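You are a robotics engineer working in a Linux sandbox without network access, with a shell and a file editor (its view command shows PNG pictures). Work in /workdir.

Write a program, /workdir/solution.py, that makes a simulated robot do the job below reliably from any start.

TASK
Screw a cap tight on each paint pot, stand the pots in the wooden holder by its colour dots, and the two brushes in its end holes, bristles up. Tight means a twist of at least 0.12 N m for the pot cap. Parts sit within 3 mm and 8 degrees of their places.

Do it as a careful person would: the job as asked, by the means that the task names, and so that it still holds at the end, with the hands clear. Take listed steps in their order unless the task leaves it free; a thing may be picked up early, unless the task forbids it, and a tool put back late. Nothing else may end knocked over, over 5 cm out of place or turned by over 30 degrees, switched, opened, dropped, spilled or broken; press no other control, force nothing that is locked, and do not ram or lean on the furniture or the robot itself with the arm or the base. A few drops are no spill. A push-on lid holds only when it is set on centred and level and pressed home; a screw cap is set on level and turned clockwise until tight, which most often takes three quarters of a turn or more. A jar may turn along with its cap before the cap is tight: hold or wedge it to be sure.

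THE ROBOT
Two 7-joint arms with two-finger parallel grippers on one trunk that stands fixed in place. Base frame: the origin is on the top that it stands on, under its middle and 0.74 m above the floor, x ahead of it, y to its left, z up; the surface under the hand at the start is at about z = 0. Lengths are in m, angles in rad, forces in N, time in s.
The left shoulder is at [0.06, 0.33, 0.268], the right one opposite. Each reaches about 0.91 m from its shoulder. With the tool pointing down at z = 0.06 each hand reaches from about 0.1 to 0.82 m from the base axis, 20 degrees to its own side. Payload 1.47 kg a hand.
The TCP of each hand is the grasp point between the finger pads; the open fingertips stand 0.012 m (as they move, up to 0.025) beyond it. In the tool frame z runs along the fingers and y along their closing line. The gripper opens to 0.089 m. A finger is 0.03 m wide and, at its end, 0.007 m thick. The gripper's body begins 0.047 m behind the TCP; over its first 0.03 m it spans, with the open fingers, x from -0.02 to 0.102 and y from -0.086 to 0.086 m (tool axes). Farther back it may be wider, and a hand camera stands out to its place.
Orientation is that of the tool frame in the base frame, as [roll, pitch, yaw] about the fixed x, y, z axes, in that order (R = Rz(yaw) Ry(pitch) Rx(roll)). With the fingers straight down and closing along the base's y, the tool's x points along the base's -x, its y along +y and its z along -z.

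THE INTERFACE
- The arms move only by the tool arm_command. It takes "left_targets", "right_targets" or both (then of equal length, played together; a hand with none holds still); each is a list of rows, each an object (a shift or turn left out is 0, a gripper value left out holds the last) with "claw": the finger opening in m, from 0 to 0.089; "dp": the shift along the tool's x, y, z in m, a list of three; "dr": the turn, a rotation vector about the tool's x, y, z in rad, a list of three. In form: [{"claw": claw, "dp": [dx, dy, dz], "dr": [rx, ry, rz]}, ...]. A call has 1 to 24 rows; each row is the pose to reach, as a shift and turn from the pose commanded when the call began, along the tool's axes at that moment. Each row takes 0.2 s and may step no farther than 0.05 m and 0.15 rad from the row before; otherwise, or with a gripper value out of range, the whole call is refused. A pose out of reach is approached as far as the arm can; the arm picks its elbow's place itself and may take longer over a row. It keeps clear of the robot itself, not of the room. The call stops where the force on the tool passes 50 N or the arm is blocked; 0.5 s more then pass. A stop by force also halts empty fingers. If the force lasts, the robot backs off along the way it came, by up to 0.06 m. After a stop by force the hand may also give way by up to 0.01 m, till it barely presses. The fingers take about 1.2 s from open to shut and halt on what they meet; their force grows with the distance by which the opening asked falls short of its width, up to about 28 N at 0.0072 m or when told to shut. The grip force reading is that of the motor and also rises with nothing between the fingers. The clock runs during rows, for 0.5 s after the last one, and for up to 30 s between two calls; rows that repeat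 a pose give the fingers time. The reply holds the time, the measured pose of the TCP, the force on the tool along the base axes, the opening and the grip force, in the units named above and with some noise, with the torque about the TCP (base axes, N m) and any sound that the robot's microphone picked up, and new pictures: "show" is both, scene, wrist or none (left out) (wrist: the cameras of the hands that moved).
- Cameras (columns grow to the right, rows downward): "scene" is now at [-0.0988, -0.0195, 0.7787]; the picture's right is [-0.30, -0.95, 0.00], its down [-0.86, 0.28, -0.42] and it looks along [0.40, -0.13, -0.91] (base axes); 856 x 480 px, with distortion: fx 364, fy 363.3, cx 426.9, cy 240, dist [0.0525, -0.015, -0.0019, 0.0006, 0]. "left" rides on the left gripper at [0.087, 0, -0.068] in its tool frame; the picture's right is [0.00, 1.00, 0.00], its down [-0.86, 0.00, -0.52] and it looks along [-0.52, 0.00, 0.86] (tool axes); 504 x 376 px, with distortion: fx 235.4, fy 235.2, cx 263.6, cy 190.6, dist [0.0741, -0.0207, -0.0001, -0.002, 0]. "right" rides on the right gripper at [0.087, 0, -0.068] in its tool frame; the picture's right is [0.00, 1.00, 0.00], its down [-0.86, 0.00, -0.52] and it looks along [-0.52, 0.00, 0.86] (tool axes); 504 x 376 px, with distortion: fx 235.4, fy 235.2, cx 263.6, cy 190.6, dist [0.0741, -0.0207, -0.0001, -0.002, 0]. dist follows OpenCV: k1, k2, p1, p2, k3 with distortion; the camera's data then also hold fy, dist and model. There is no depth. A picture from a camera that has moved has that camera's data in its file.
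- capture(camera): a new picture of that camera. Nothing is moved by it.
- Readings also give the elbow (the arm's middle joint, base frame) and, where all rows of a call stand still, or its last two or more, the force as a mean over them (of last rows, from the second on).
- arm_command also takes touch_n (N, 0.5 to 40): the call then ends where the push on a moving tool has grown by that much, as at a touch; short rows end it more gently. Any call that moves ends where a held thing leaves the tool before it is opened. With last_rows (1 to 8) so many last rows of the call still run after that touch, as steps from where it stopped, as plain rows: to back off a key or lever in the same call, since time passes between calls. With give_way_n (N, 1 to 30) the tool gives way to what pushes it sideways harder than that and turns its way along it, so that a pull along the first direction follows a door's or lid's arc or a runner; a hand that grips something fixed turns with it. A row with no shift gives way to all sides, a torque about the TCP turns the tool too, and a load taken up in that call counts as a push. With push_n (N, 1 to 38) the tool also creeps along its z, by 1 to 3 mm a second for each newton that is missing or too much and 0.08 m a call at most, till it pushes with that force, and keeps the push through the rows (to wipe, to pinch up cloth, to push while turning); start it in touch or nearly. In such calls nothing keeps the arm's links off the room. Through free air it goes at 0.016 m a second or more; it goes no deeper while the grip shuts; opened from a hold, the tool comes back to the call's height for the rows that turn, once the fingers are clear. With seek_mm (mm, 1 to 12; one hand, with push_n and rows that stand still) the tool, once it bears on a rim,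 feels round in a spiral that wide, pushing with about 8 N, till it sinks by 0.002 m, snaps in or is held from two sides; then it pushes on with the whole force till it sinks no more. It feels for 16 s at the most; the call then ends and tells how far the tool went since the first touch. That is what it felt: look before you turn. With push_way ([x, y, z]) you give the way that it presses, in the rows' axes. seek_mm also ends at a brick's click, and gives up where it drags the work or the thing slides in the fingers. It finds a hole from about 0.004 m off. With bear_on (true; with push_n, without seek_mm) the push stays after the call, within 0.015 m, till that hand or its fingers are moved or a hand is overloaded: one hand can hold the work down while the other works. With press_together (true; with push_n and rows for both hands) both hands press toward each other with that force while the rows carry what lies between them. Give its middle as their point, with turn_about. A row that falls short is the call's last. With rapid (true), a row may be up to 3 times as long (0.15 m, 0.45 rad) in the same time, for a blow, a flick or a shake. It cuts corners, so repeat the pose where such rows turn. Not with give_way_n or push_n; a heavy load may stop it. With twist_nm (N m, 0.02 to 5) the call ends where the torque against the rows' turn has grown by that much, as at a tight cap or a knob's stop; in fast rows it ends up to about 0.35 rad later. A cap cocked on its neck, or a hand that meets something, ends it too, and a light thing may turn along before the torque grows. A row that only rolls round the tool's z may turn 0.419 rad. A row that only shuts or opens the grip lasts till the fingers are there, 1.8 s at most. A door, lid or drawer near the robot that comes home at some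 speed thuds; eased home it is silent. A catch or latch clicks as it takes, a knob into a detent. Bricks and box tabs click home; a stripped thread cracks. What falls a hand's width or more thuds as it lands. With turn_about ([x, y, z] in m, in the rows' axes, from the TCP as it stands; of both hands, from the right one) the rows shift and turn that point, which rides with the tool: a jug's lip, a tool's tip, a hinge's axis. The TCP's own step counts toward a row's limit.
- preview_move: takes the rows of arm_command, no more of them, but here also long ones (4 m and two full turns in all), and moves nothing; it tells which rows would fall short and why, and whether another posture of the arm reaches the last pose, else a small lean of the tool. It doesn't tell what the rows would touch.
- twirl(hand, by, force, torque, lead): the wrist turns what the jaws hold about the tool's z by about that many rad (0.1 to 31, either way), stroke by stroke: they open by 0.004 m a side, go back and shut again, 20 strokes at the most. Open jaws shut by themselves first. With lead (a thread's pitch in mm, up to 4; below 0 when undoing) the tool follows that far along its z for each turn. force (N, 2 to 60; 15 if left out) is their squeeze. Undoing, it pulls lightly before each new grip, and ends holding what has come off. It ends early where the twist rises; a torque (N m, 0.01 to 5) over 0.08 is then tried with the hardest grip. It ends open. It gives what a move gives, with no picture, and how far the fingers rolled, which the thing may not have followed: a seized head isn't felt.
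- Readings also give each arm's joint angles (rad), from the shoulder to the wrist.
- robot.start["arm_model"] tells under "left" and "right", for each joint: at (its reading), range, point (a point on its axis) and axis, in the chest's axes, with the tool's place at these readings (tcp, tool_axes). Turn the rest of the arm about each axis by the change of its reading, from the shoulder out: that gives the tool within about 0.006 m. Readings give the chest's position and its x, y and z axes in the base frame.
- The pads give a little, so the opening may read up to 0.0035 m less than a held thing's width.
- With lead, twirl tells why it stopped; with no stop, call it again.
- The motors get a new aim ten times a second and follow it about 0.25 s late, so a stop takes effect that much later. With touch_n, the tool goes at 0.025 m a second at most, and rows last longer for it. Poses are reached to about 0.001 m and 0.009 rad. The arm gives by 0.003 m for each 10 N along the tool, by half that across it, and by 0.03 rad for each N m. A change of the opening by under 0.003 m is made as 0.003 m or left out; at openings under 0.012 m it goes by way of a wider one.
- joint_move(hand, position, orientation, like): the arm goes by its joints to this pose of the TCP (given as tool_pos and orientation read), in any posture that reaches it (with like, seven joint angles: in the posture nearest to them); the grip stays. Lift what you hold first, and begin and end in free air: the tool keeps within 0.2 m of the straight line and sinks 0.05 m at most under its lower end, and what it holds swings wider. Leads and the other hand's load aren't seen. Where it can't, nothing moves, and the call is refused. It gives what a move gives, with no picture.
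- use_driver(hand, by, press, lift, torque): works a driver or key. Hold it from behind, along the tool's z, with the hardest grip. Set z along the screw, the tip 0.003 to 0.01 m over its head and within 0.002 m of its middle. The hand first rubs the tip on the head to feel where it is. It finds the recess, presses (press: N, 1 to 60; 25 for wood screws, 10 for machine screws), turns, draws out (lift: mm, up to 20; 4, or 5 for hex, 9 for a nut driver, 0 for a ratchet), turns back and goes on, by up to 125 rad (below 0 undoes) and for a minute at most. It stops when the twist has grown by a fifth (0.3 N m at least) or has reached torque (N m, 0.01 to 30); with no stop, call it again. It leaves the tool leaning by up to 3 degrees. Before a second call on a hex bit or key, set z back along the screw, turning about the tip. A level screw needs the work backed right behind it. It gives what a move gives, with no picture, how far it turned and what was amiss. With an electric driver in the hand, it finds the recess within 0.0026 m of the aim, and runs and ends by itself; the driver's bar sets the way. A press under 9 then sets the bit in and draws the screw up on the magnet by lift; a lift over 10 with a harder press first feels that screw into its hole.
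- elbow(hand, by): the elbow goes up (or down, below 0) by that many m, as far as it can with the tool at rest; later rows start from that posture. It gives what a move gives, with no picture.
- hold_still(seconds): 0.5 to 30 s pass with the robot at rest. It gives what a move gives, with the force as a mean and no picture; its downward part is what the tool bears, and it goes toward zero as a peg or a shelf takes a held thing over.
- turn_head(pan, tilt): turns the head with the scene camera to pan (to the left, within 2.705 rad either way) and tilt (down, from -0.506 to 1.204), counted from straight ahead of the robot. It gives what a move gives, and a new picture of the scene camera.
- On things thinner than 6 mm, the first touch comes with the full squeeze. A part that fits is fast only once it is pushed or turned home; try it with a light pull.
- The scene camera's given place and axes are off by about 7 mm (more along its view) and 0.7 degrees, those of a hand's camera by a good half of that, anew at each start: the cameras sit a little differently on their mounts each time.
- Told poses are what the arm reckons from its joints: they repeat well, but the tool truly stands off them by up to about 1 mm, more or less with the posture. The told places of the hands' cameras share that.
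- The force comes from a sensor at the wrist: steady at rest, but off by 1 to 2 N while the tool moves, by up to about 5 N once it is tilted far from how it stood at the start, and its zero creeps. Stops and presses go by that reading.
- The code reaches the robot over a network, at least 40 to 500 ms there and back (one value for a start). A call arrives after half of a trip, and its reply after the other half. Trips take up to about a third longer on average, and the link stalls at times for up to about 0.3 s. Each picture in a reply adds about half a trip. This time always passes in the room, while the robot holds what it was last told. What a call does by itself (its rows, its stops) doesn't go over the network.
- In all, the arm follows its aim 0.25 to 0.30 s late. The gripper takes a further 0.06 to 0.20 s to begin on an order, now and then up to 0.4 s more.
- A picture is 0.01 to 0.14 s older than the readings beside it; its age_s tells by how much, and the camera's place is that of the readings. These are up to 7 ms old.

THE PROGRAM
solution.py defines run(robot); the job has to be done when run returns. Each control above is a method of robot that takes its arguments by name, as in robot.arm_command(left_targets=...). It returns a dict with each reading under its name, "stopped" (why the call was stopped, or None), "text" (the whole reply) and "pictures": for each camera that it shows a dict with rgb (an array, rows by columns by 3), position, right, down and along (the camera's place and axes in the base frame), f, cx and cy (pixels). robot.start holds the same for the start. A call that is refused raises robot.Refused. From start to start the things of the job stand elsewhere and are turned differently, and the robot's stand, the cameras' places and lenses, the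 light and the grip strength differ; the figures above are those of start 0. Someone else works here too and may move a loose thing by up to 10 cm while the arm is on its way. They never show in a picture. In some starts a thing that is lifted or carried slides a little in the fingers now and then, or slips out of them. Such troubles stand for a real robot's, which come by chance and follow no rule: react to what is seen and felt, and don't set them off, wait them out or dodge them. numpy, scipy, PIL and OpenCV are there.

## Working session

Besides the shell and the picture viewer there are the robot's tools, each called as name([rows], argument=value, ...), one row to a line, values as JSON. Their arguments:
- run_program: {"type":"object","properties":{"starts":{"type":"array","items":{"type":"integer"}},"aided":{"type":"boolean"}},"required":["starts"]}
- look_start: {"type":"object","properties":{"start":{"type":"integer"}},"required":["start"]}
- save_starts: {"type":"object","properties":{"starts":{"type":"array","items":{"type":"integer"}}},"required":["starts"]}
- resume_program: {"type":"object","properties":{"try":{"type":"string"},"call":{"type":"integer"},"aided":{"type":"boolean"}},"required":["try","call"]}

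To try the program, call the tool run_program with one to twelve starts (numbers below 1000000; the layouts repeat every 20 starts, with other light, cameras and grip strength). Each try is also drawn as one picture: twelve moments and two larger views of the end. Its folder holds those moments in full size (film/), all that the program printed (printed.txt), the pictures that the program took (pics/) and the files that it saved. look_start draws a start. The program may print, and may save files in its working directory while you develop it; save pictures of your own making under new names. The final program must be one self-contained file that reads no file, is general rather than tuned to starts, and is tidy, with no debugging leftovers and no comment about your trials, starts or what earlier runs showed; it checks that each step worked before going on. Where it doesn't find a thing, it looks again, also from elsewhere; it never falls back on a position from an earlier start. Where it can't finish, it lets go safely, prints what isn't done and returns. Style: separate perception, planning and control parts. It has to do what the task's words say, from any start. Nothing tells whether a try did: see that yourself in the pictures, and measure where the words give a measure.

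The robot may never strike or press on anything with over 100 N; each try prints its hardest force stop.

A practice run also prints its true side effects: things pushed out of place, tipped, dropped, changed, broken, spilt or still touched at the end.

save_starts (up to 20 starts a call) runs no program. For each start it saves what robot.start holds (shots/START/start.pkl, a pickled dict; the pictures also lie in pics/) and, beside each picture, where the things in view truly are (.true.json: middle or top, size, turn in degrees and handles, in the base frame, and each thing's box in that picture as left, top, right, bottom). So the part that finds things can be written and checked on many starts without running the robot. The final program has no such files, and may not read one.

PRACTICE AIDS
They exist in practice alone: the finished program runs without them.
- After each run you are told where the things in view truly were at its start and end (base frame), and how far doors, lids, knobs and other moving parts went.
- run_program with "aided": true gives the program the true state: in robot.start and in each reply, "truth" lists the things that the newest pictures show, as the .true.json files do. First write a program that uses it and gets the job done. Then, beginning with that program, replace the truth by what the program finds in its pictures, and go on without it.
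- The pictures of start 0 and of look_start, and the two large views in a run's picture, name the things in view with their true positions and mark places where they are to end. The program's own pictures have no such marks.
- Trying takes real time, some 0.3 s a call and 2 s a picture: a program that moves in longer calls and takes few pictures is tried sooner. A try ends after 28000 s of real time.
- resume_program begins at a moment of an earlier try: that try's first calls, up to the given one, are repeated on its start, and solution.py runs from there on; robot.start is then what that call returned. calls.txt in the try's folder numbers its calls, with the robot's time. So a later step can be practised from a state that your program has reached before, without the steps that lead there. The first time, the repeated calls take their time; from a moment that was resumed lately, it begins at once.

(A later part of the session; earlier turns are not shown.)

View /workdir/view/all0.png

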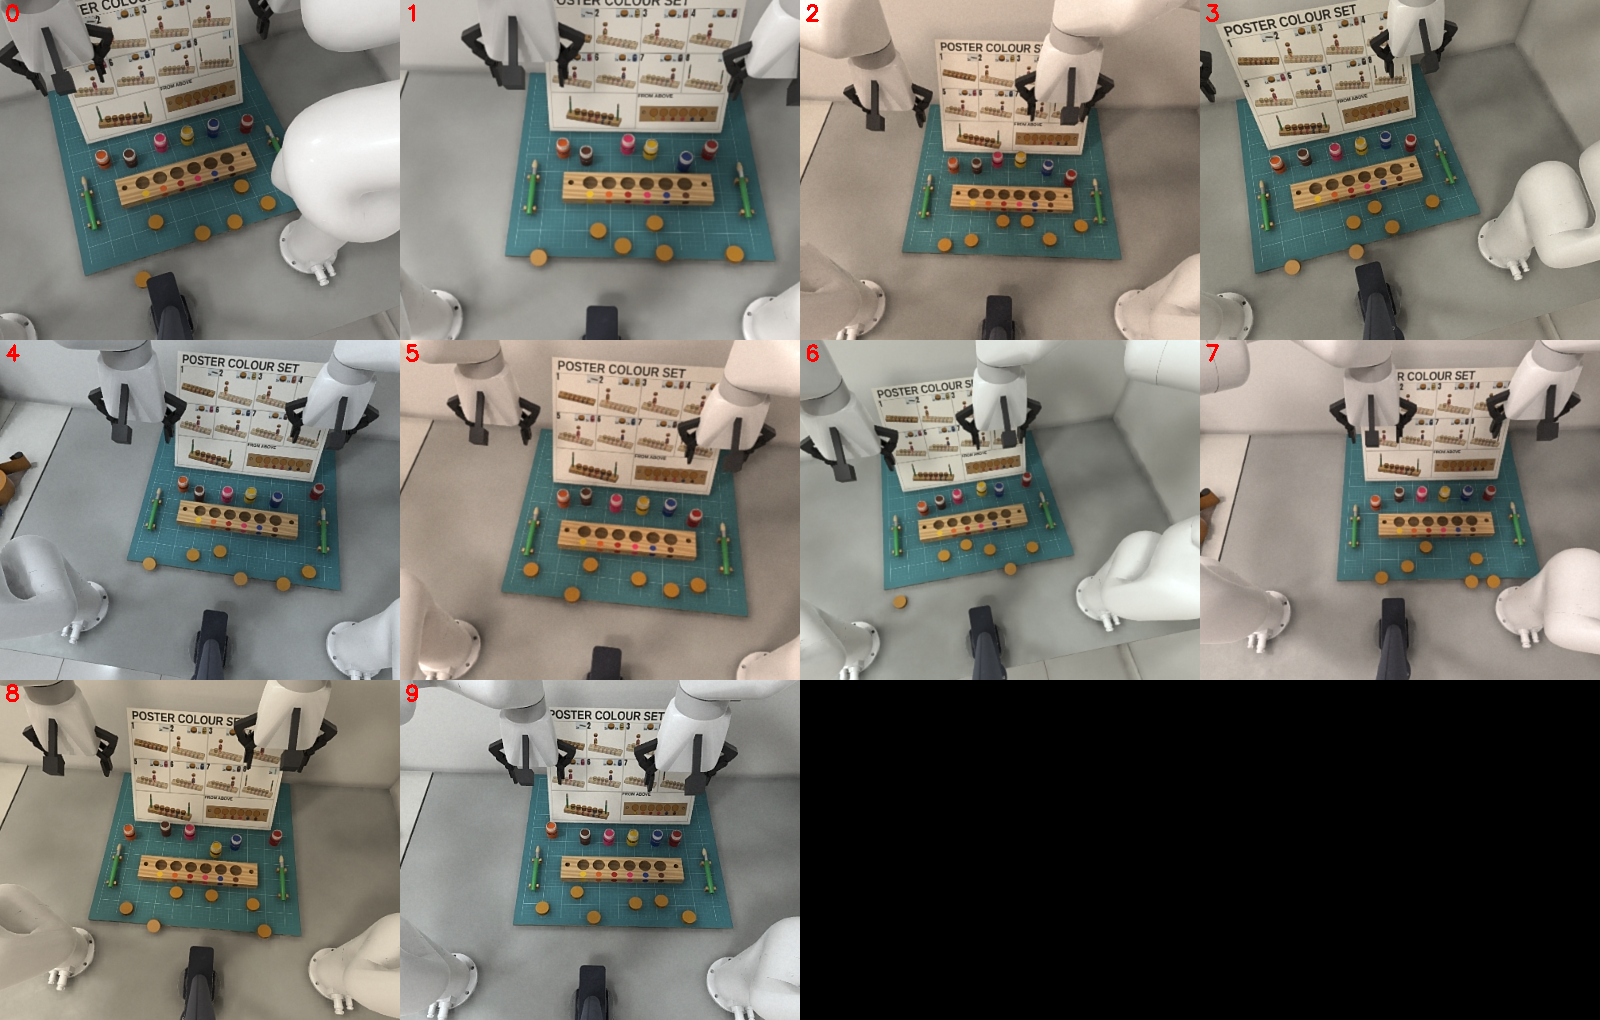

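View /workdir/view/all1.png

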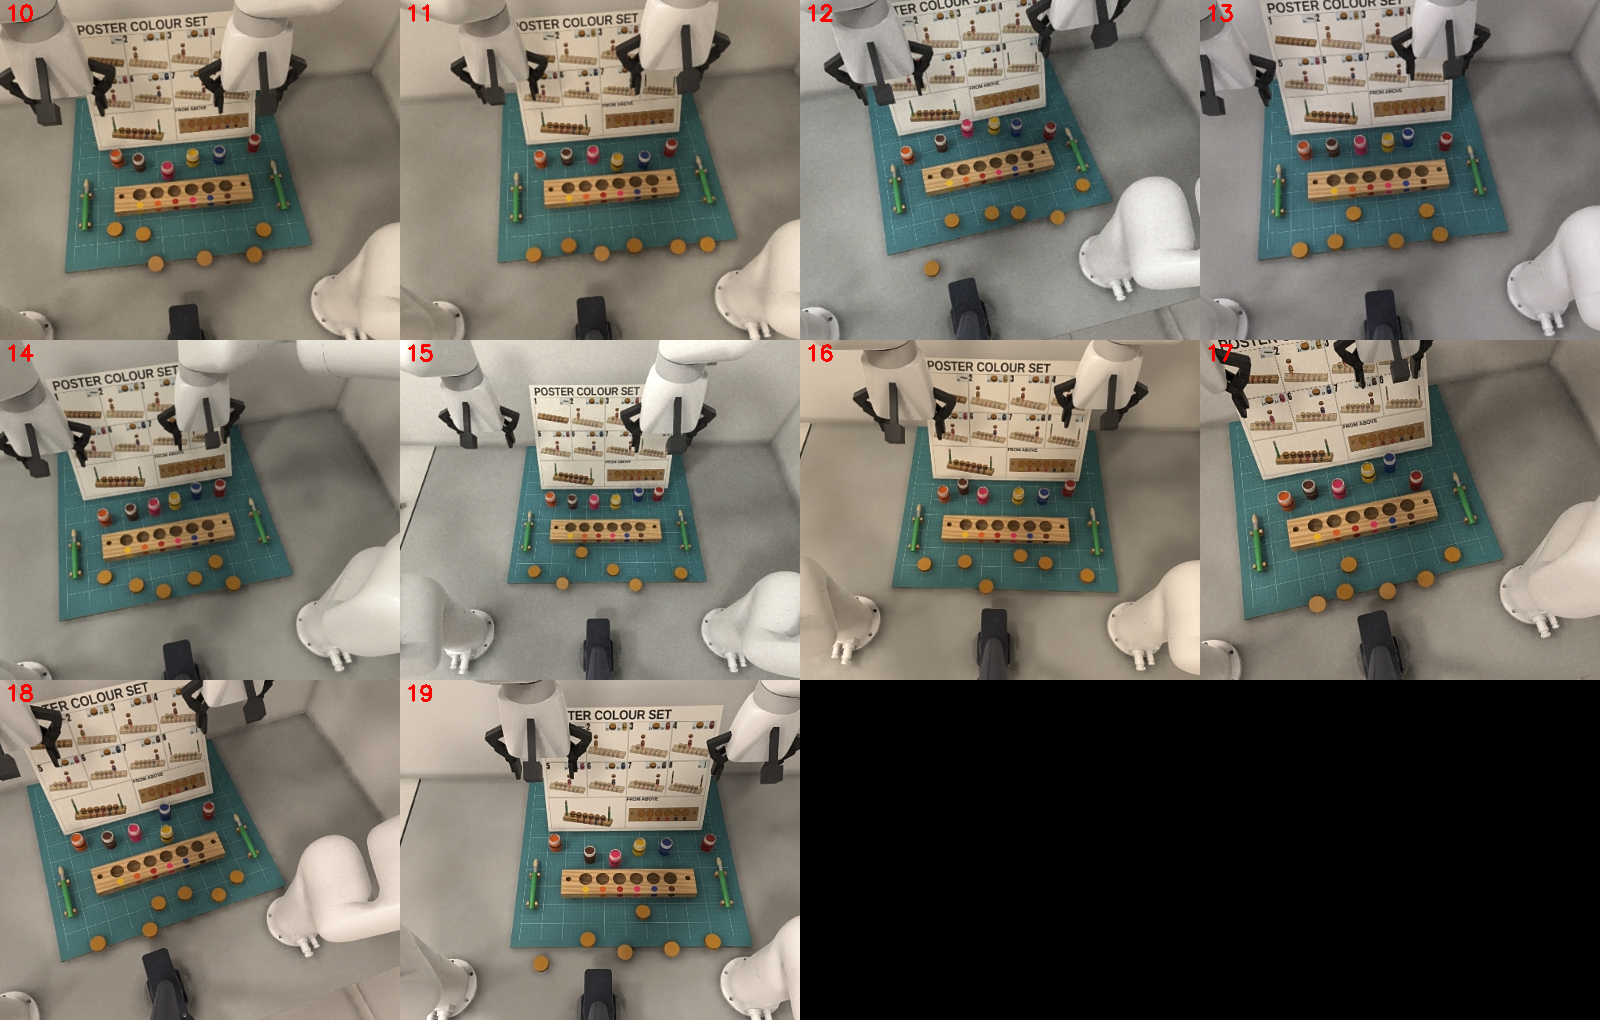

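```bash
cd /workdir && tail -n +120 dump.txt | sed 's/\[0.032, 0.032, 0.044\]//; s/\[0.034, 0.034, 0.013\]//; s/\[0.012, 0.012, 0.142\]//; s/0 \[0.009, 0.053\]//; s/0 \[0.009, 0.022\]//' | grep -v "paint pot" | cut -c1-150
```

```text
== start 7 [0.3899, 0.0326, 0.2924] [0.3772, -0.2682, 0.3129] [-0.024, 1.136] [0.0001, 0.0001, 0.268] [0.567, -0.12, 0.157, 1.988, 0.019, 1.271, -2.42
   chubby brush [0.308, -0.36, 0.025]  -90.0 90 [0.017, 0.032] 
   chubby brush [0.308, 0.11, 0.025]  -90.0 90 [0.017, 0.032] 
   paint holder [0.307, -0.125, 0.021] [0.33, 0.068, 0.024] -90.0 0 [0.009, 0.033] 
   paints leaflet [0.571, -0.125, 0.142] [0.42, 0.193, 0.265] -90.0 0 [0.009, 0.274] 
   pot cap [0.137, -0.27, 0.012]  4.0 21 [0.0, 0.025] 
   pot cap [0.138, -0.211, 0.012]  173.0 21 [-0.001, 0.025] 
   pot cap [0.15, 0.031, 0.016]  -51.0  
   pot cap [0.181, -0.04, 0.016]  -166.0  
   pot cap [0.201, -0.232, 0.016]  134.0  
   pot cap [0.239, -0.094, 0.016]  160.0  
== start 8 [0.3746, 0.2715, 0.3156] [0.3759, -0.1097, 0.3583] [0.082, 1.108] [-0.0001, 0.0002, 0.2679] [0.583, -0.576, -0.3, 2.286, -0.164, 1.412, -2.
   chubby brush [0.308, -0.21, 0.025]  -90.0 90 [0.017, 0.032] 
   chubby brush [0.308, 0.26, 0.025]  -90.0 90 [0.017, 0.032] 
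   paint holder [0.307, 0.025, 0.021] [0.33, 0.068, 0.024] -90.0 0 [0.009, 0.033] 
   paints leaflet [0.571, 0.025, 0.142] [0.42, 0.193, 0.265] -90.0 0 [0.009, 0.274] 
   pot cap [0.142, 0.128, 0.014]  -100.0 27 [-0.001, 0.029] 
   pot cap [0.149, -0.158, 0.016]  -145.0  
   pot cap [0.182, 0.207, 0.016]  -169.0  
   pot cap [0.221, -0.129, 0.016]  -96.0  
   pot cap [0.238, -0.017, 0.016]  -98.0  
   pot cap [0.239, 0.08, 0.016]  -95.0  
== start 9 [0.4453, 0.1265, 0.2688] [0.3618, -0.1497, 0.3384] [0.005, 1.056] [0.0001, 0.0, 0.268] [0.707, -0.14, -0.208, 2.072, -0.031, 1.206, -2.63] 
   chubby brush [0.358, -0.31, 0.025]  -90.0 90 [0.017, 0.032] 
   chubby brush [0.358, 0.16, 0.025]  -90.0 90 [0.017, 0.032] 
   paint holder [0.357, -0.075, 0.021] [0.33, 0.068, 0.024] -90.0 0 [0.009, 0.033] 
   paints leaflet [0.621, -0.075, 0.142] [0.42, 0.193, 0.265] -90.0 0 [0.009, 0.274] 
   pot cap [0.216, -0.001, 0.016]  160.0  
   pot cap [0.221, -0.243, 0.016]  -152.0  
   pot cap [0.24, 0.132, 0.016]  44.0  
   pot cap [0.257, -0.109, 0.016]  -150.0  
   pot cap [0.265, -0.177, 0.016]  -110.0  
   pot cap [0.287, 0.045, 0.016]  170.0  
== start 10 [0.363, 0.148, 0.3339] [0.3622, -0.1494, 0.3155] [-0.113, 1.059] [-0.0001, 0.0001, 0.268] [1.073, -0.473, -0.412, 2.145, -0.188, 1.438, -2
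   chubby brush [0.358, -0.26, 0.025]  -90.0 90 [0.017, 0.032] 
   chubby brush [0.358, 0.21, 0.025]  -90.0 90 [0.017, 0.032] 
   paint holder [0.357, -0.025, 0.021] [0.33, 0.068, 0.024] -90.0 0 [0.009, 0.033] 
   paints project board [0.462, -0.025, 0.013] [0.56, 0.53, 0.026] -90.0 0 [0.0, 0.026] 
   pot cap [0.188, -0.168, 0.013]  173.0 22 [-0.001, 0.026] 
   pot cap [0.192, -0.056, 0.014]  8.0 29 [-0.001, 0.029] 
   pot cap [0.192, 0.052, 0.014]  161.0 29 [-0.002, 0.03] 
   pot cap [0.243, -0.201, 0.016]  -5.0  
   pot cap [0.264, 0.077, 0.016]  130.0  
   pot cap [0.285, 0.142, 0.016]  46.0  
== start 11 [0.4462, 0.1215, 0.276] [0.3578, -0.1591, 0.3579] [-0.087, 1.063] [0.0, 0.0, 0.268] [0.71, -0.133, -0.204, 2.044, -0.028, 1.227, -2.623] [
   chubby brush [0.358, -0.31, 0.025]  -90.0 90 [0.017, 0.032] 
   chubby brush [0.358, 0.16, 0.025]  -90.0 90 [0.017, 0.032] 
   paint holder [0.357, -0.075, 0.021] [0.33, 0.068, 0.024] -90.0 0 [0.009, 0.033] 
   paints leaflet [0.621, -0.075, 0.142] [0.42, 0.193, 0.265] -90.0 0 [0.009, 0.274] 
   pot cap [0.189, -0.279, 0.013]  139.0 24 [-0.003, 0.029] 
   pot cap [0.19, -0.211, 0.013]  113.0 25 [-0.003, 0.029] 
   pot cap [0.192, -0.035, 0.014]  12.0 29 [-0.002, 0.029] 
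   pot cap [0.201, -0.112, 0.016]  -167.0  
   pot cap [0.203, 0.12, 0.016]  -111.0  
   pot cap [0.217, 0.039, 0.016]  7.0  
== start 12 [0.3893, 0.042, 0.3056] [0.3679, -0.2806, 0.358] [-0.246, 1.098] [-0.0002, 0.0, 0.2681] [0.562, -0.145, 0.147, 1.972, 0.021, 1.311, -2.44]
   chubby brush [0.358, -0.36, 0.025]  -90.0 90 [0.017, 0.032] 
   chubby brush [0.358, 0.11, 0.025]  -90.0 90 [0.017, 0.032] 
   paint holder [0.357, -0.125, 0.021] [0.33, 0.068, 0.024] -90.0 0 [0.009, 0.033] 
   paints project board [0.462, -0.125, 0.013] [0.56, 0.53, 0.026] -90.0 0 [0.0, 0.026] 
   pot cap [0.14, 0.061, 0.007]  69.0 0 [0.0, 0.013] 
   pot cap [0.188, -0.254, 0.012]  110.0 21 [-0.002, 0.027] 
   pot cap [0.22, -0.165, 0.016]  -124.0  
   pot cap [0.235, -0.103, 0.016]  -72.0  
   pot cap [0.24, -0.006, 0.016]  -170.0  
   pot cap [0.254, -0.343, 0.016]  3.0  
== start 13 [0.4096, 0.2146, 0.2702] [0.4369, -0.1533, 0.2777] [-0.12, 1.079] [0.0, 0.0001, 0.2679] [0.651, -0.382, -0.288, 2.281, -0.11, 1.234, -2.72
   chubby brush [0.358, -0.26, 0.025]  -90.0 90 [0.017, 0.032] 
   chubby brush [0.358, 0.21, 0.025]  -90.0 90 [0.017, 0.032] 
   paint holder [0.357, -0.025, 0.021] [0.33, 0.068, 0.024] -90.0 0 [0.009, 0.033] 
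   paints leaflet [0.621, -0.025, 0.142] [0.42, 0.193, 0.265] -90.0 0 [0.009, 0.274] 
   pot cap [0.199, -0.048, 0.016]  85.0  
   pot cap [0.203, -0.147, 0.016]  31.0  
   pot cap [0.204, 0.162, 0.016]  -138.0  
   pot cap [0.214, 0.085, 0.016]  -160.0  
   pot cap [0.265, -0.127, 0.016]  -110.0  
   pot cap [0.278, 0.04, 0.016]  -17.0  
== start 14 [0.4323, 0.1658, 0.2614] [0.4444, -0.1296, 0.2534] [-0.206, 1.059] [-0.0001, 0.0001, 0.2682] [0.682, -0.237, -0.244, 2.187, -0.061, 1.187,
   chubby brush [0.358, -0.26, 0.025]  -90.0 90 [0.017, 0.032] 
   chubby brush [0.358, 0.21, 0.025]  -90.0 90 [0.017, 0.032] 
   paints leaflet [0.621, -0.025, 0.142] [0.42, 0.193, 0.265] -90.0 0 [0.009, 0.274] 
   paints project board [0.462, -0.025, 0.013] [0.56, 0.53, 0.026] -90.0 0 [0.0, 0.026] 
   pot cap [0.201, -0.155, 0.016]  66.0  
   pot cap [0.215, 0.01, 0.016]  146.0  
   pot cap [0.232, -0.068, 0.016]  -67.0  
   pot cap [0.243, 0.071, 0.016]  99.0  
   pot cap [0.265, -0.127, 0.016]  -110.0  
   pot cap [0.28, 0.143, 0.016]  180.0  
== start 15 [0.4601, 0.2555, 0.2787] [0.3696, -0.1287, 0.3517] [-0.007, 1.065] [0.0002, -0.0, 0.2679] [1.323, -0.463, -0.96, 2.128, -0.387, 1.312, -2.
   chubby brush [0.358, -0.26, 0.025]  -90.0 90 [0.017, 0.032] 
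   chubby brush [0.358, 0.21, 0.025]  -90.0 90 [0.017, 0.032] 
   paint holder [0.357, -0.025, 0.021] [0.33, 0.068, 0.024] -90.0 0 [0.009, 0.033] 
   paints leaflet [0.621, -0.025, 0.142] [0.42, 0.193, 0.265] -90.0 0 [0.009, 0.274] 
   pot cap [0.188, -0.105, 0.013]  -59.0 22 [-0.002, 0.028] 
   pot cap [0.193, 0.097, 0.014]  89.0 31 [0.0, 0.029] 
   pot cap [0.219, -0.234, 0.016]  76.0  
   pot cap [0.227, 0.179, 0.016]  131.0  
   pot cap [0.231, -0.044, 0.016]  -177.0  
   pot cap [0.286, 0.046, 0.016]  -51.0  
== start 16 [0.3585, 0.1587, 0.3196] [0.4232, -0.1878, 0.2927] [0.01, 1.11] [0.0001, 0.0, 0.268] [1.075, -0.513, -0.428, 2.21, -0.211, 1.412, -2.412] 
   chubby brush [0.308, -0.26, 0.025]  -90.0 90 [0.017, 0.032] 
   chubby brush [0.308, 0.21, 0.025]  -90.0 90 [0.017, 0.032] 
   paints leaflet [0.571, -0.025, 0.142] [0.42, 0.193, 0.265] -90.0 0 [0.009, 0.274] 
   paints project board [0.412, -0.025, 0.013] [0.56, 0.53, 0.026] -90.0 0 [0.0, 0.026] 
   pot cap [0.15, 0.021, 0.016]  -123.0  
   pot cap [0.184, -0.229, 0.016]  -32.0  
   pot cap [0.205, 0.178, 0.016]  -82.0  
   pot cap [0.214, 0.077, 0.016]  130.0  
   pot cap [0.215, -0.127, 0.016]  -110.0  
   pot cap [0.234, -0.064, 0.016]  165.0  
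== start 17 [0.3555, 0.1645, 0.3542] [0.4461, -0.1228, 0.2831] [-0.241, 1.14] [-0.0, 0.0001, 0.2679] [1.072, -0.524, -0.41, 2.119, -0.202, 1.51, -2.41
   chubby brush [0.308, -0.26, 0.025]  -90.0 90 [0.017, 0.032] 
   chubby brush [0.308, 0.21, 0.025]  -90.0 90 [0.017, 0.032] 
   paints leaflet [0.571, -0.025, 0.142] [0.42, 0.193, 0.265] -90.0 0 [0.009, 0.274] 
   paints project board [0.412, -0.025, 0.013] [0.56, 0.53, 0.026] -90.0 0 [0.0, 0.026] 
   pot cap [0.135, -0.042, 0.012]  158.0 19 [-0.002, 0.025] 
   pot cap [0.142, -0.126, 0.014]  36.0 27 [-0.003, 0.03] 
   pot cap [0.142, 0.104, 0.014]  62.0 28 [-0.003, 0.031] 
   pot cap [0.152, 0.045, 0.016]  101.0  
   pot cap [0.179, -0.196, 0.016]  -45.0  
   pot cap [0.21, 0.026, 0.016]  27.0  
== start 18 [0.3789, 0.0997, 0.3531] [0.382, -0.2611, 0.3388] [-0.346, 1.136] [-0.0001, -0.0001, 0.2679] [0.855, -0.293, -0.192, 1.979, -0.056, 1.449,
   chubby brush [0.308, -0.31, 0.025]  -90.0 90 [0.017, 0.032] 
   chubby brush [0.308, 0.16, 0.025]  -90.0 90 [0.017, 0.032] 
   paint holder [0.307, -0.075, 0.021] [0.33, 0.068, 0.024] -90.0 0 [0.009, 0.033] 
   paints leaflet [0.571, -0.075, 0.142] [0.42, 0.193, 0.265] -90.0 0 [0.009, 0.274] 
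   pot cap [0.148, -0.003, 0.016]  -16.0  
   pot cap [0.157, 0.117, 0.016]  11.0  
   pot cap [0.176, -0.185, 0.016]  111.0  
   pot cap [0.204, -0.041, 0.016]  170.0  
   pot cap [0.206, -0.245, 0.016]  -70.0  
   pot cap [0.207, -0.109, 0.016]  -150.0  
== start 19 [0.3802, 0.0935, 0.3291] [0.4196, -0.284, 0.2777] [-0.007, 1.079] [-0.0001, 0.0, 0.2679] [0.848, -0.279, -0.182, 2.033, -0.051, 1.382, -2.
   chubby brush [0.308, -0.31, 0.025]  -90.0 90 [0.017, 0.032] 
   chubby brush [0.308, 0.16, 0.025]  -90.0 90 [0.017, 0.032] 
   paints leaflet [0.571, -0.075, 0.142] [0.42, 0.193, 0.265] -90.0 0 [0.009, 0.274] 
   paints project board [0.412, -0.075, 0.013] [0.56, 0.53, 0.026] -90.0 0 [0.0, 0.026] 
   pot cap [0.109, 0.13, 0.007]  91.0 0 [0.0, 0.013] 
   pot cap [0.134, -0.061, 0.012]  -70.0 18 [-0.002, 0.025] 
   pot cap [0.141, -0.167, 0.013]  45.0 26 [-0.003, 0.03] 
   pot cap [0.156, -0.262, 0.016]  -44.0  
   pot cap [0.162, 0.024, 0.016]  -90.0  
   pot cap [0.23, -0.108, 0.016]  141.0  
```

```bash
cd /workdir && cat > devlib.py <<'E'
import numpy as np, pickle
from scipy.spatial.transform import Rotation as Rot
def pose(r,h):
    return np.array(r[h+'_tool_pos'],float), Rot.from_euler('xyz',r[h+'_orientation']).as_matrix()
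def down(yaw=0.0,tilt=0.0):
    # tilt>0: fingers point forward (away from camera side)
    return Rot.from_euler('z',yaw).as_matrix()@Rot.from_euler('y',-tilt).as_matrix()@np.diag([-1.,1,-1])
class A:
    def __init__(s,robot):
        s.robot=robot; s.r=robot.start
    def rows(s,h,p,R,step=0.045,astep=0.14,claw=None):
        p0,R0=pose(s.r,h)
        dp=R0.T@(np.array(p)-p0); dr=Rot.from_matrix(R0.T@R).as_rotvec()
        n=max(1,int(np.ceil(max(np.linalg.norm(dp)/step,np.linalg.norm(dr)/astep))))
        rows=[{'dp':list(map(float,dp*(i+1)/n)),'dr':list(map(float,dr*(i+1)/n))} for i in range(n)]
        if claw is not None:
            for r in rows: r['claw']=claw
        return rows
    def go(s,h,p,R=None,step=0.045,astep=0.14,claw=None,**kw):
        if R is None: R=pose(s.r,h)[1]
        while True:
            rows=s.rows(h,p,R,step,astep,claw)
            last=len(rows)<=24
            k=dict(kw)
            if not last: k.pop('show',None)
            s.r=s.robot.arm_command(**{h+'_targets':rows[:24]},**k)
            if last or s.r['stopped']: break
        s.log(h,'go')
        return s.r
    def grip(s,h,w,**kw):
        s.r=s.robot.arm_command(**{h+'_targets':[{'claw':w}]},**kw)
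        s.log(h,'grip %.4f'%w)
        return s.r
    def log(s,h,t):
        r=s.r
        print(t,h,'t',r['time'],r[h+'_tool_pos'],r[h+'_orientation'],'F',r[h+'_wrist_force'],'M',r[h+'_moment'],'w',r[h+'_grip_width'],r[h+'_finger_force'],r['stopped'] or '')
E
cat > solution.py <<'E'
import sys; sys.path.insert(0,'/workdir')
from devlib import *
def run(robot):
    a=A(robot)
    print([k for k in dir(robot) if not k.startswith('_')])
    a.go('left',[0.33,0.33,0.3],down())
    print(a.r['text'])
    a.go('right',[0.36,-0.125,0.28],down(0,0.3),show='both')
    print(a.r['text'])
    a.go('right',[0.42,-0.2,0.2],down(0,0.4),show='wrist')
    a.go('right',[0.42,-0.03,0.2],down(0,0.4),show='wrist')
    a.go('right',[0.41,-0.19,0.10],down(0,0),show='wrist')
    a.go('right',[0.41,-0.159,0.085],down(0,0),show='wrist')
    a.go('right',[0.33,-0.2,0.08],down(0,0),show='wrist')
    a.go('right',[0.34,-0.36,0.08],down(0,0),show='wrist')
    a.go('right',[0.30,-0.36,0.08],down(np.pi/2,0),show='wrist')
    print(a.r['text'])
    a.go('right',[0.24,-0.24,0.07],down(0,0),show='both')
    for w in [0.06,0.034,0.012,0.0]:
        a.grip('right',w,show='wrist')
    print(a.r['text'])
E
```

```text
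(no output)
```

run_program(starts=[0], aided=true)

```text
start 0: the program ran to its end; ended at 26 s after 14 calls; force stops 0; side effects: none; picture: runs/003_start0/film.png
truly, at the start (base frame, m): paint pot middle [0.409, -0.159, 0.031], turned -90.0 degrees; paint pot middle [0.406, 0.054, 0.031], turned 86.0 degrees; paint pot middle [0.395, -0.312, 0.031], turned 163.0 degrees; paint pot middle [0.409, -0.091, 0.031], turned -80.0 degrees; paint pot middle [0.409, -0.228, 0.031], turned -103.0 degrees; paint pot middle [0.389, -0.009, 0.031], turned -54.0 degrees; chubby brush middle [0.308, 0.11, 0.025], turned -90.0 degrees; chubby brush middle [0.308, -0.36, 0.025], turned -90.0 degrees; pot cap middle [0.1, 0.038, 0.007], turned -102.0 degrees; pot cap middle [0.214, -0.023, 0.016], turned 130.0 degrees; pot cap middle [0.156, -0.115, 0.016], turned -64.0 degrees; pot cap middle [0.159, -0.193, 0.016], turned 94.0 degrees; pot cap middle [0.239, -0.24, 0.016], turned 5.0 degrees; pot cap middle [0.179, -0.282, 0.016], turned 6.0 degrees; paints leaflet middle [0.571, -0.125, 0.142], turned -90.0 degrees; paint holder middle [0.307, -0.125, 0.021], turned -90.0 degrees
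truly, at the end (base frame, m): paint pot middle [0.409, -0.159, 0.031], turned -90.0 degrees; paint pot middle [0.406, 0.054, 0.031], turned 86.0 degrees; paint pot middle [0.395, -0.312, 0.031], turned 163.0 degrees; paint pot middle [0.409, -0.091, 0.031], turned -80.0 degrees; paint pot middle [0.409, -0.228, 0.031], turned -103.0 degrees; paint pot middle [0.389, -0.009, 0.031], turned -54.0 degrees; chubby brush middle [0.308, 0.11, 0.025], turned -90.0 degrees; chubby brush middle [0.308, -0.36, 0.025], turned -90.0 degrees; pot cap middle [0.1, 0.038, 0.007], turned -102.0 degrees; pot cap middle [0.214, -0.023, 0.016], turned 130.0 degrees; pot cap middle [0.156, -0.115, 0.016], turned -64.0 degrees; pot cap middle [0.159, -0.193, 0.016], turned 94.0 degrees; pot cap middle [0.239, -0.24, 0.016], turned 5.0 degrees; pot cap middle [0.179, -0.282, 0.016], turned 6.0 degrees; paint holder middle [0.307, -0.125, 0.021], turned -90.0 degrees; paints project board middle [0.412, -0.125, 0.013], turned -90.0 degrees
 0.0888 0.0 
go right t 16.6 [0.3001, -0.3598, 0.0801] [-3.139, -0.002, -1.569] F [-0.2, -0.2, 0.0] M [0.03, -0.03, 0.0] w 0.0888 0.2 
time: 16.6
left_tool_pos: [0.3304, 0.3292, 0.3]
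left_orientation: [-3.142, 0.0, -3.141]
left_wrist_force: [0.2, 0.2, 0.1]
left_moment: [-0.03, 0.05, 0.01]
left_grip_width: 0.0888
left_finger_force: 0.0
left_joint angles: [0.428, -0.771, -0.297, 2.443, -0.206, 1.449, -2.904]
left_elbow: [-0.0869, 0.4139, 0.5131]
right_tool_pos: [0.3001, -0.3598, 0.0801]
right_orientation: [-3.139, -0.002, -1.569]
right_wrist_force: [-0.2, -0.2, 0.0]
right_moment: [0.03, -0.03, 0.0]
right_grip_width: 0.0888
right_finger_force: 0.2
right_joint angles: [-0.92, -0.829, 0.979, 2.958, 0.86, 0.937, 0.838]
right_elbow: [-0.0239, -0.1481, 0.488]
right joints allow a turn about the tool's z of: [0.0, -5.236]
chest position: [0.0001, -0.0, 0.2679]
chest axes: [[1.0, 0.0, 0.0], [0.0, 1.0, 0.0], [0.0, 0.0, 1.0]]
head pan, tilt: [-0.309, 1.133]
go right t 20.4 [0.2471, -0.2532, 0.0711] [-3.139, -0.002, -2.966] F [-0.2, 0.0, -0.2] M [0.03, -0.04, 0.01] w 0.0888 0.0 
grip 0.0600 right t 22.0 [0.2474, -0.2531, 0.0711] [-3.141, -0.002, -2.966] F [-0.2, 0.0, -0.1] M [0.0, -0.03, 0.0] w 0.06 0.1 
grip 0.0340 right t 23.3 [0.2473, -0.2531, 0.071] [-3.141, -0.002, -2.966] F [0.0, -0.1, -0.1] M [0.03, 0.0, 0.0] w 0.034 0.0 
grip 0.0120 right t 24.7 [0.2474, -0.2531, 0.071] [-3.141, -0.002, -2.966] F [-0.2, -0.1, -0.1] M [0.01, -0.03, 0.01] w 0.012 0.2 
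grip 0.0000 right t 26.0 [0.2473, -0.2531, 0.0709] [-3.141, -0.002, -2.966] F [-0.1, -0.1, -0.1] M [0.02, -0.02, 0.0] w 0.0 22.8 
time: 26.0
left_tool_pos: [0.3304, 0.3292, 0.3001]
left_orientation: [-3.142, 0.0, -3.141]
left_wrist_force: [0.2, 0.0, 0.1]
left_mean force: [0.25, 0.0, 0.15]
left_moment: [-0.01, 0.04, 0.0]
left_grip_width: 0.0888
left_finger_force: 0.0
left_joint angles: [0.428, -0.771, -0.295, 2.443, -0.208, 1.449, -2.904]
left_elbow: [-0.0869, 0.4139, 0.5131]
right_tool_pos: [0.2473, -0.2531, 0.0709]
right_orientation: [-3.141, -0.002, -2.966]
right_wrist_force: [-0.1, -0.1, -0.1]
right_mean force: [-0.16, -0.08, -0.03]
right_moment: [0.02, -0.02, 0.0]
right_grip_width: 0.0
right_finger_force: 22.8
right_joint angles: [0.065, -0.798, 0.499, 3.131, 0.494, 0.81, 3.037]
right_elbow: [-0.119, -0.3159, 0.5061]
right joints allow a turn about the tool's z of: [0.0, -6.283]
chest position: [0.0001, -0.0, 0.2679]
chest axes: [[1.0, 0.0, 0.0], [0.0, 1.0, 0.0], [0.0, 0.0, 1.0]]
head pan, tilt: [-0.309, 1.133]
```

```bash
cd /workdir && ls runs/003_start0 runs/003_start0/pics | tr '\n' ' ' && head -70 runs/003_start0/printed.txt | cut -c1-400; cat runs/003_start0/calls.txt | cut -c1-200
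```

```text
runs/003_start0: calls.txt film film.png pics printed.txt solution.py  runs/003_start0/pics: 000_left.json 000_left.png 000_right.json 000_right.png 000_scene.json 000_scene.png 002_right.json 002_right.png 002_scene.json 002_scene.png 003_right.json 003_right.png 004_right.json 004_right.png 005_right.json 005_right.png 006_right.json 006_right.png 008_right.json 008_right.png 009_right.json 009_right.png 010_right.json 010_right.png 012_right.json 012_right.png 012_scene.json 012_scene.png 013_right.json 013_right.png 014_right.json 014_right.png 015_right.json 015_right.png 016_right.json 016_right.png ['Refused', 'start']
go left t 2.9 [0.3305, 0.3291, 0.3001] [-3.142, 0.0, -3.141] F [0.1, 0.0, 0.1] M [-0.02, 0.02, 0.01] w 0.0888 0.0 
time: 2.9
left_tool_pos: [0.3305, 0.3291, 0.3001]
left_orientation: [-3.142, 0.0, -3.141]
left_wrist_force: [0.1, 0.0, 0.1]
left_moment: [-0.02, 0.02, 0.01]
left_grip_width: 0.0888
left_finger_force: 0.0
left_joint angles: [0.428, -0.771, -0.295, 2.443, -0.206, 1.449, -2.904]
left_elbow: [-0.0869, 0.4139, 0.5131]
right_tool_pos: [0.4131, -0.3656, 0.2946]
right_orientation: [-3.141, 0.0, -3.142]
right_wrist_force: [-0.1, -0.1, 0.0]
right_moment: [0.01, -0.01, 0.0]
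right_grip_width: 0.0888
right_finger_force: 0.1
right_joint angles: [-0.977, -0.578, 0.688, 2.243, 0.361, 1.379, 2.697]
right_elbow: [0.0169, -0.207, 0.536]
left joints allow a turn about the tool's z of: [1.571, -6.283]
chest position: [0.0001, -0.0, 0.2679]
chest axes: [[1.0, 0.0, 0.0], [0.0, 1.0, 0.0], [0.0, 0.0, 1.0]]
head pan, tilt: [-0.309, 1.133]
go right t 4.9 [0.3601, -0.125, 0.2802] [-3.141, 0.299, 3.14] F [-0.2, 0.0, -0.2] M [0.0, -0.04, 0.0] w 0.0888 0.1 
time: 4.9
left_tool_pos: [0.3304, 0.3293, 0.3]
left_orientation: [-3.142, 0.0, -3.141]
left_wrist_force: [0.1, 0.0, 0.2]
left_moment: [-0.01, 0.03, 0.01]
left_grip_width: 0.0888
left_finger_force: 0.1
left_joint angles: [0.428, -0.771, -0.295, 2.443, -0.206, 1.449, -2.904]
left_elbow: [-0.0869, 0.4139, 0.5131]
right_tool_pos: [0.3601, -0.125, 0.2802]
right_orientation: [-3.141, 0.299, 3.14]
right_wrist_force: [-0.2, 0.0, -0.2]
right_moment: [0.0, -0.04, 0.0]
right_grip_width: 0.0888
right_finger_force: 0.1
right_joint angles: [-0.667, -1.222, 0.902, 2.421, 0.873, 1.403, 3.025]
right_elbow: [-0.1219, -0.1342, 0.3989]
right joints allow a turn about the tool's z of: [0.0, -6.283]
chest position: [0.0001, -0.0, 0.2679]
chest axes: [[1.0, 0.0, 0.0], [0.0, 1.0, 0.0], [0.0, 0.0, 1.0]]
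head pan, tilt: [-0.309, 1.133]
go right t 6.4 [0.4203, -0.1996, 0.2001] [-3.141, 0.401, -3.141] F [-0.4, 0.0, -0.1] M [-0.01, -0.05, -0.01] w 0.0888 0.0 
go right t 8.1 [0.4195, -0.0496, 0.1998] [-3.14, 0.401, -3.141] F [-0.4, 0.1, 0.0] M [-0.02, -0.05, -0.01] w 0.0888 0.1 
go right t 9.6 [0.4097, -0.1902, 0.0993] [3.136, -0.005, -3.138] F [0.1, 0.3, 0.2] M [-0.05, 0.02, 0.0] w 0.0888 0.1 
go right t 10.5 [0.4109, -0.1593, 0.0848] [-3.14, 0.003, -3.142] F [-0.2, 0.0, 0.4] M [0.01, -0.03, 0.0] w 0.0888 0.1 
go right t 11.8 [0.3298, -0.2004, 0.0806] [3.14, 0.007, -3.142] F [-0.1, -0.2, 0.1] M [0.02, -0.01, 0.0] w 0.0888 0.0 
go right t 13.4 [0.3394, -0.3593, 0.0801] [-3.14, -0.005, -3.141] F [-0.1, -0.1, 0.1] M [0.01, -0.01, 0.0] w 0.0888 0.0 
go right t 16.6 [0.3001, -0.3598, 0.0801] [-3.139, -0.002, -1.569] F [-0.2, -0.2, 0.0] M [0.03, -0.03, 0.0] w 0.0888 0.2 
time: 16.6
left_tool_pos: [0.3304, 0.3292, 0.3]
left_orientation: [-3.142, 0.0, -3.141]
left_wrist_force: [0.2, 0.2, 0.1]
left_moment: [-0.03, 0.05, 0.01]
left_grip_width: 0.0888
left_finger_force: 0.0
left_joint angles: [0.428, -0.771, -0.297, 2.443, -0.206, 1.449, -2.904]
left_elbow: [-0.0869, 0.4139, 0.5131]
right_tool_pos: [0.3001, -0.3598, 0.0801]
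right_orientation: [-3.139, -0.002, -1.569]
right_wrist_force: [-0.2, -0.2, 0.0]
right_moment: [0.03, -0.03, 0.0]
right_grip_width: 0.0888
right_finger_force: 0.2
right_joint angles: [-0.92, -0.829, 0.979, 2.958, 0.86, 0.937, 0.838]
right_elbow: [-0.0239, -0.1481, 0.488]
right joints allow a turn about the tool's z of: [0.0, -5.236]
1 2.9 s arm_command
2 4.9 s arm_command
3 6.4 s arm_command
4 8.1 s arm_command
5 9.6 s arm_command
6 10.5 s arm_command
7 11.8 s arm_command
8 13.4 s arm_command
9 16.6 s arm_command
10 20.4 s arm_command
11 22.0 s arm_command
12 23.3 s arm_command
13 24.7 s arm_command
14 26.0 s arm_command
```

View /workdir/runs/003_start0/film.png

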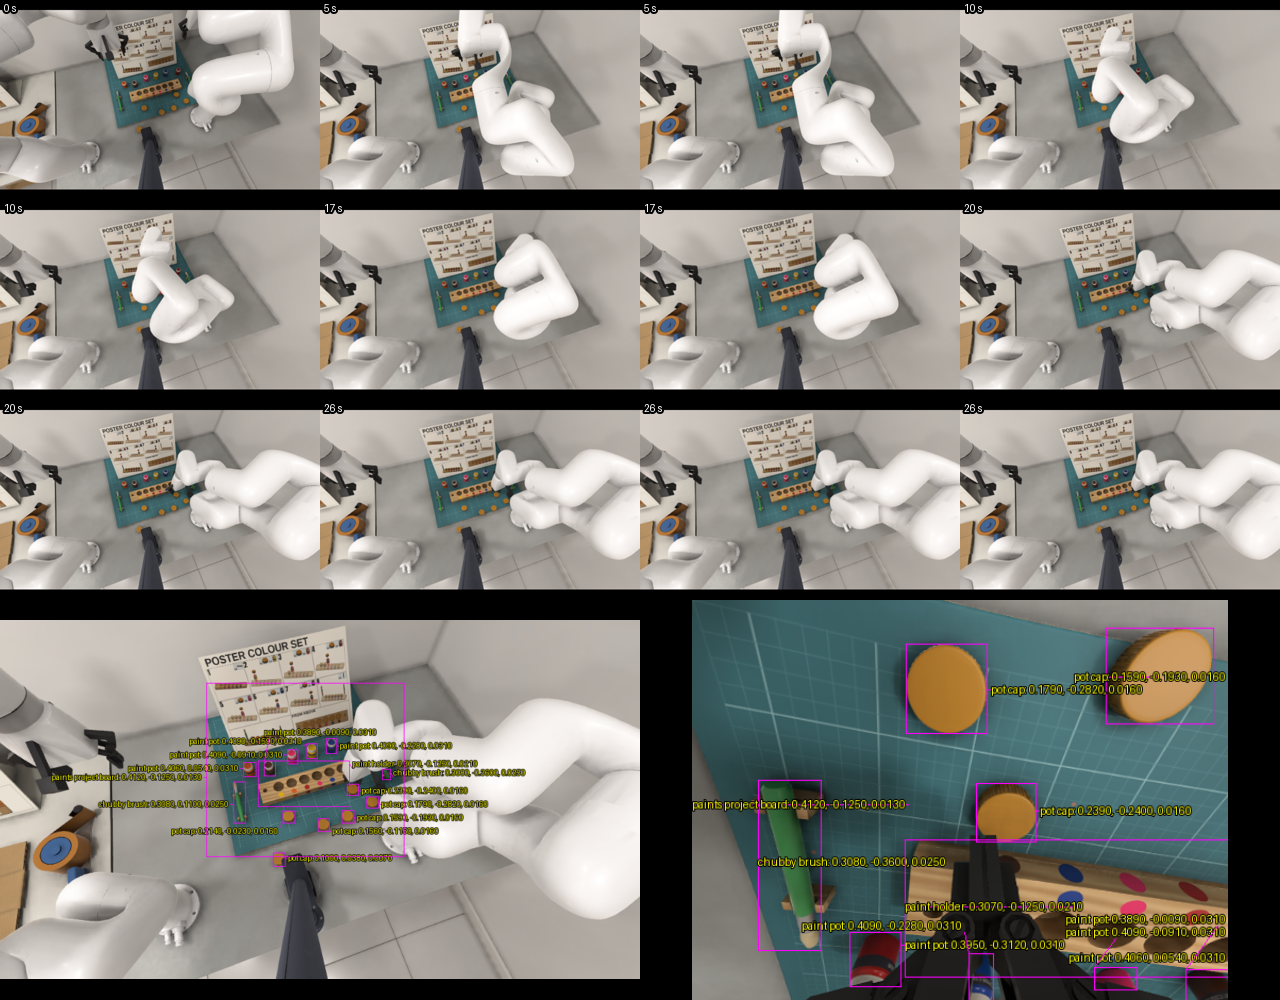

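```bash
cd /workdir && cat > mont.py <<'E'
import sys,cv2,numpy as np,os
def mont(files,out,cols=3,scale=1.0,crop=None):
    ims=[]
    for f in files:
        im=cv2.imread(f) if isinstance(f,str) else f
        if crop: im=im[crop[1]:crop[3],crop[0]:crop[2]]
        im=cv2.resize(im,None,fx=scale,fy=scale,interpolation=cv2.INTER_CUBIC if scale>1 else cv2.INTER_AREA)
        if isinstance(f,str): cv2.putText(im,os.path.basename(f)[:-4],(3,14),0,0.5,(0,255,255),1)
        ims.append(im)
    h=max(i.shape[0] for i in ims);w=max(i.shape[1] for i in ims)
    ims=[cv2.copyMakeBorder(i,0,h-i.shape[0],0,w-i.shape[1],0) for i in ims]
    while len(ims)%cols: ims.append(np.zeros_like(ims[0]))
    cv2.imwrite(out,np.vstack([np.hstack(ims[i:i+cols]) for i in range(0,len(ims),cols)]))
if __name__=='__main__':
    mont(sys.argv[4:],sys.argv[1],int(sys.argv[2]),float(sys.argv[3]))
E
P=runs/003_start0/pics; python3 mont.py view/m.png 3 1.3 $P/00{2,3,4,5,6,8,9}_right.png $P/01{0,4}_right.png
```

```text
(no output)
```

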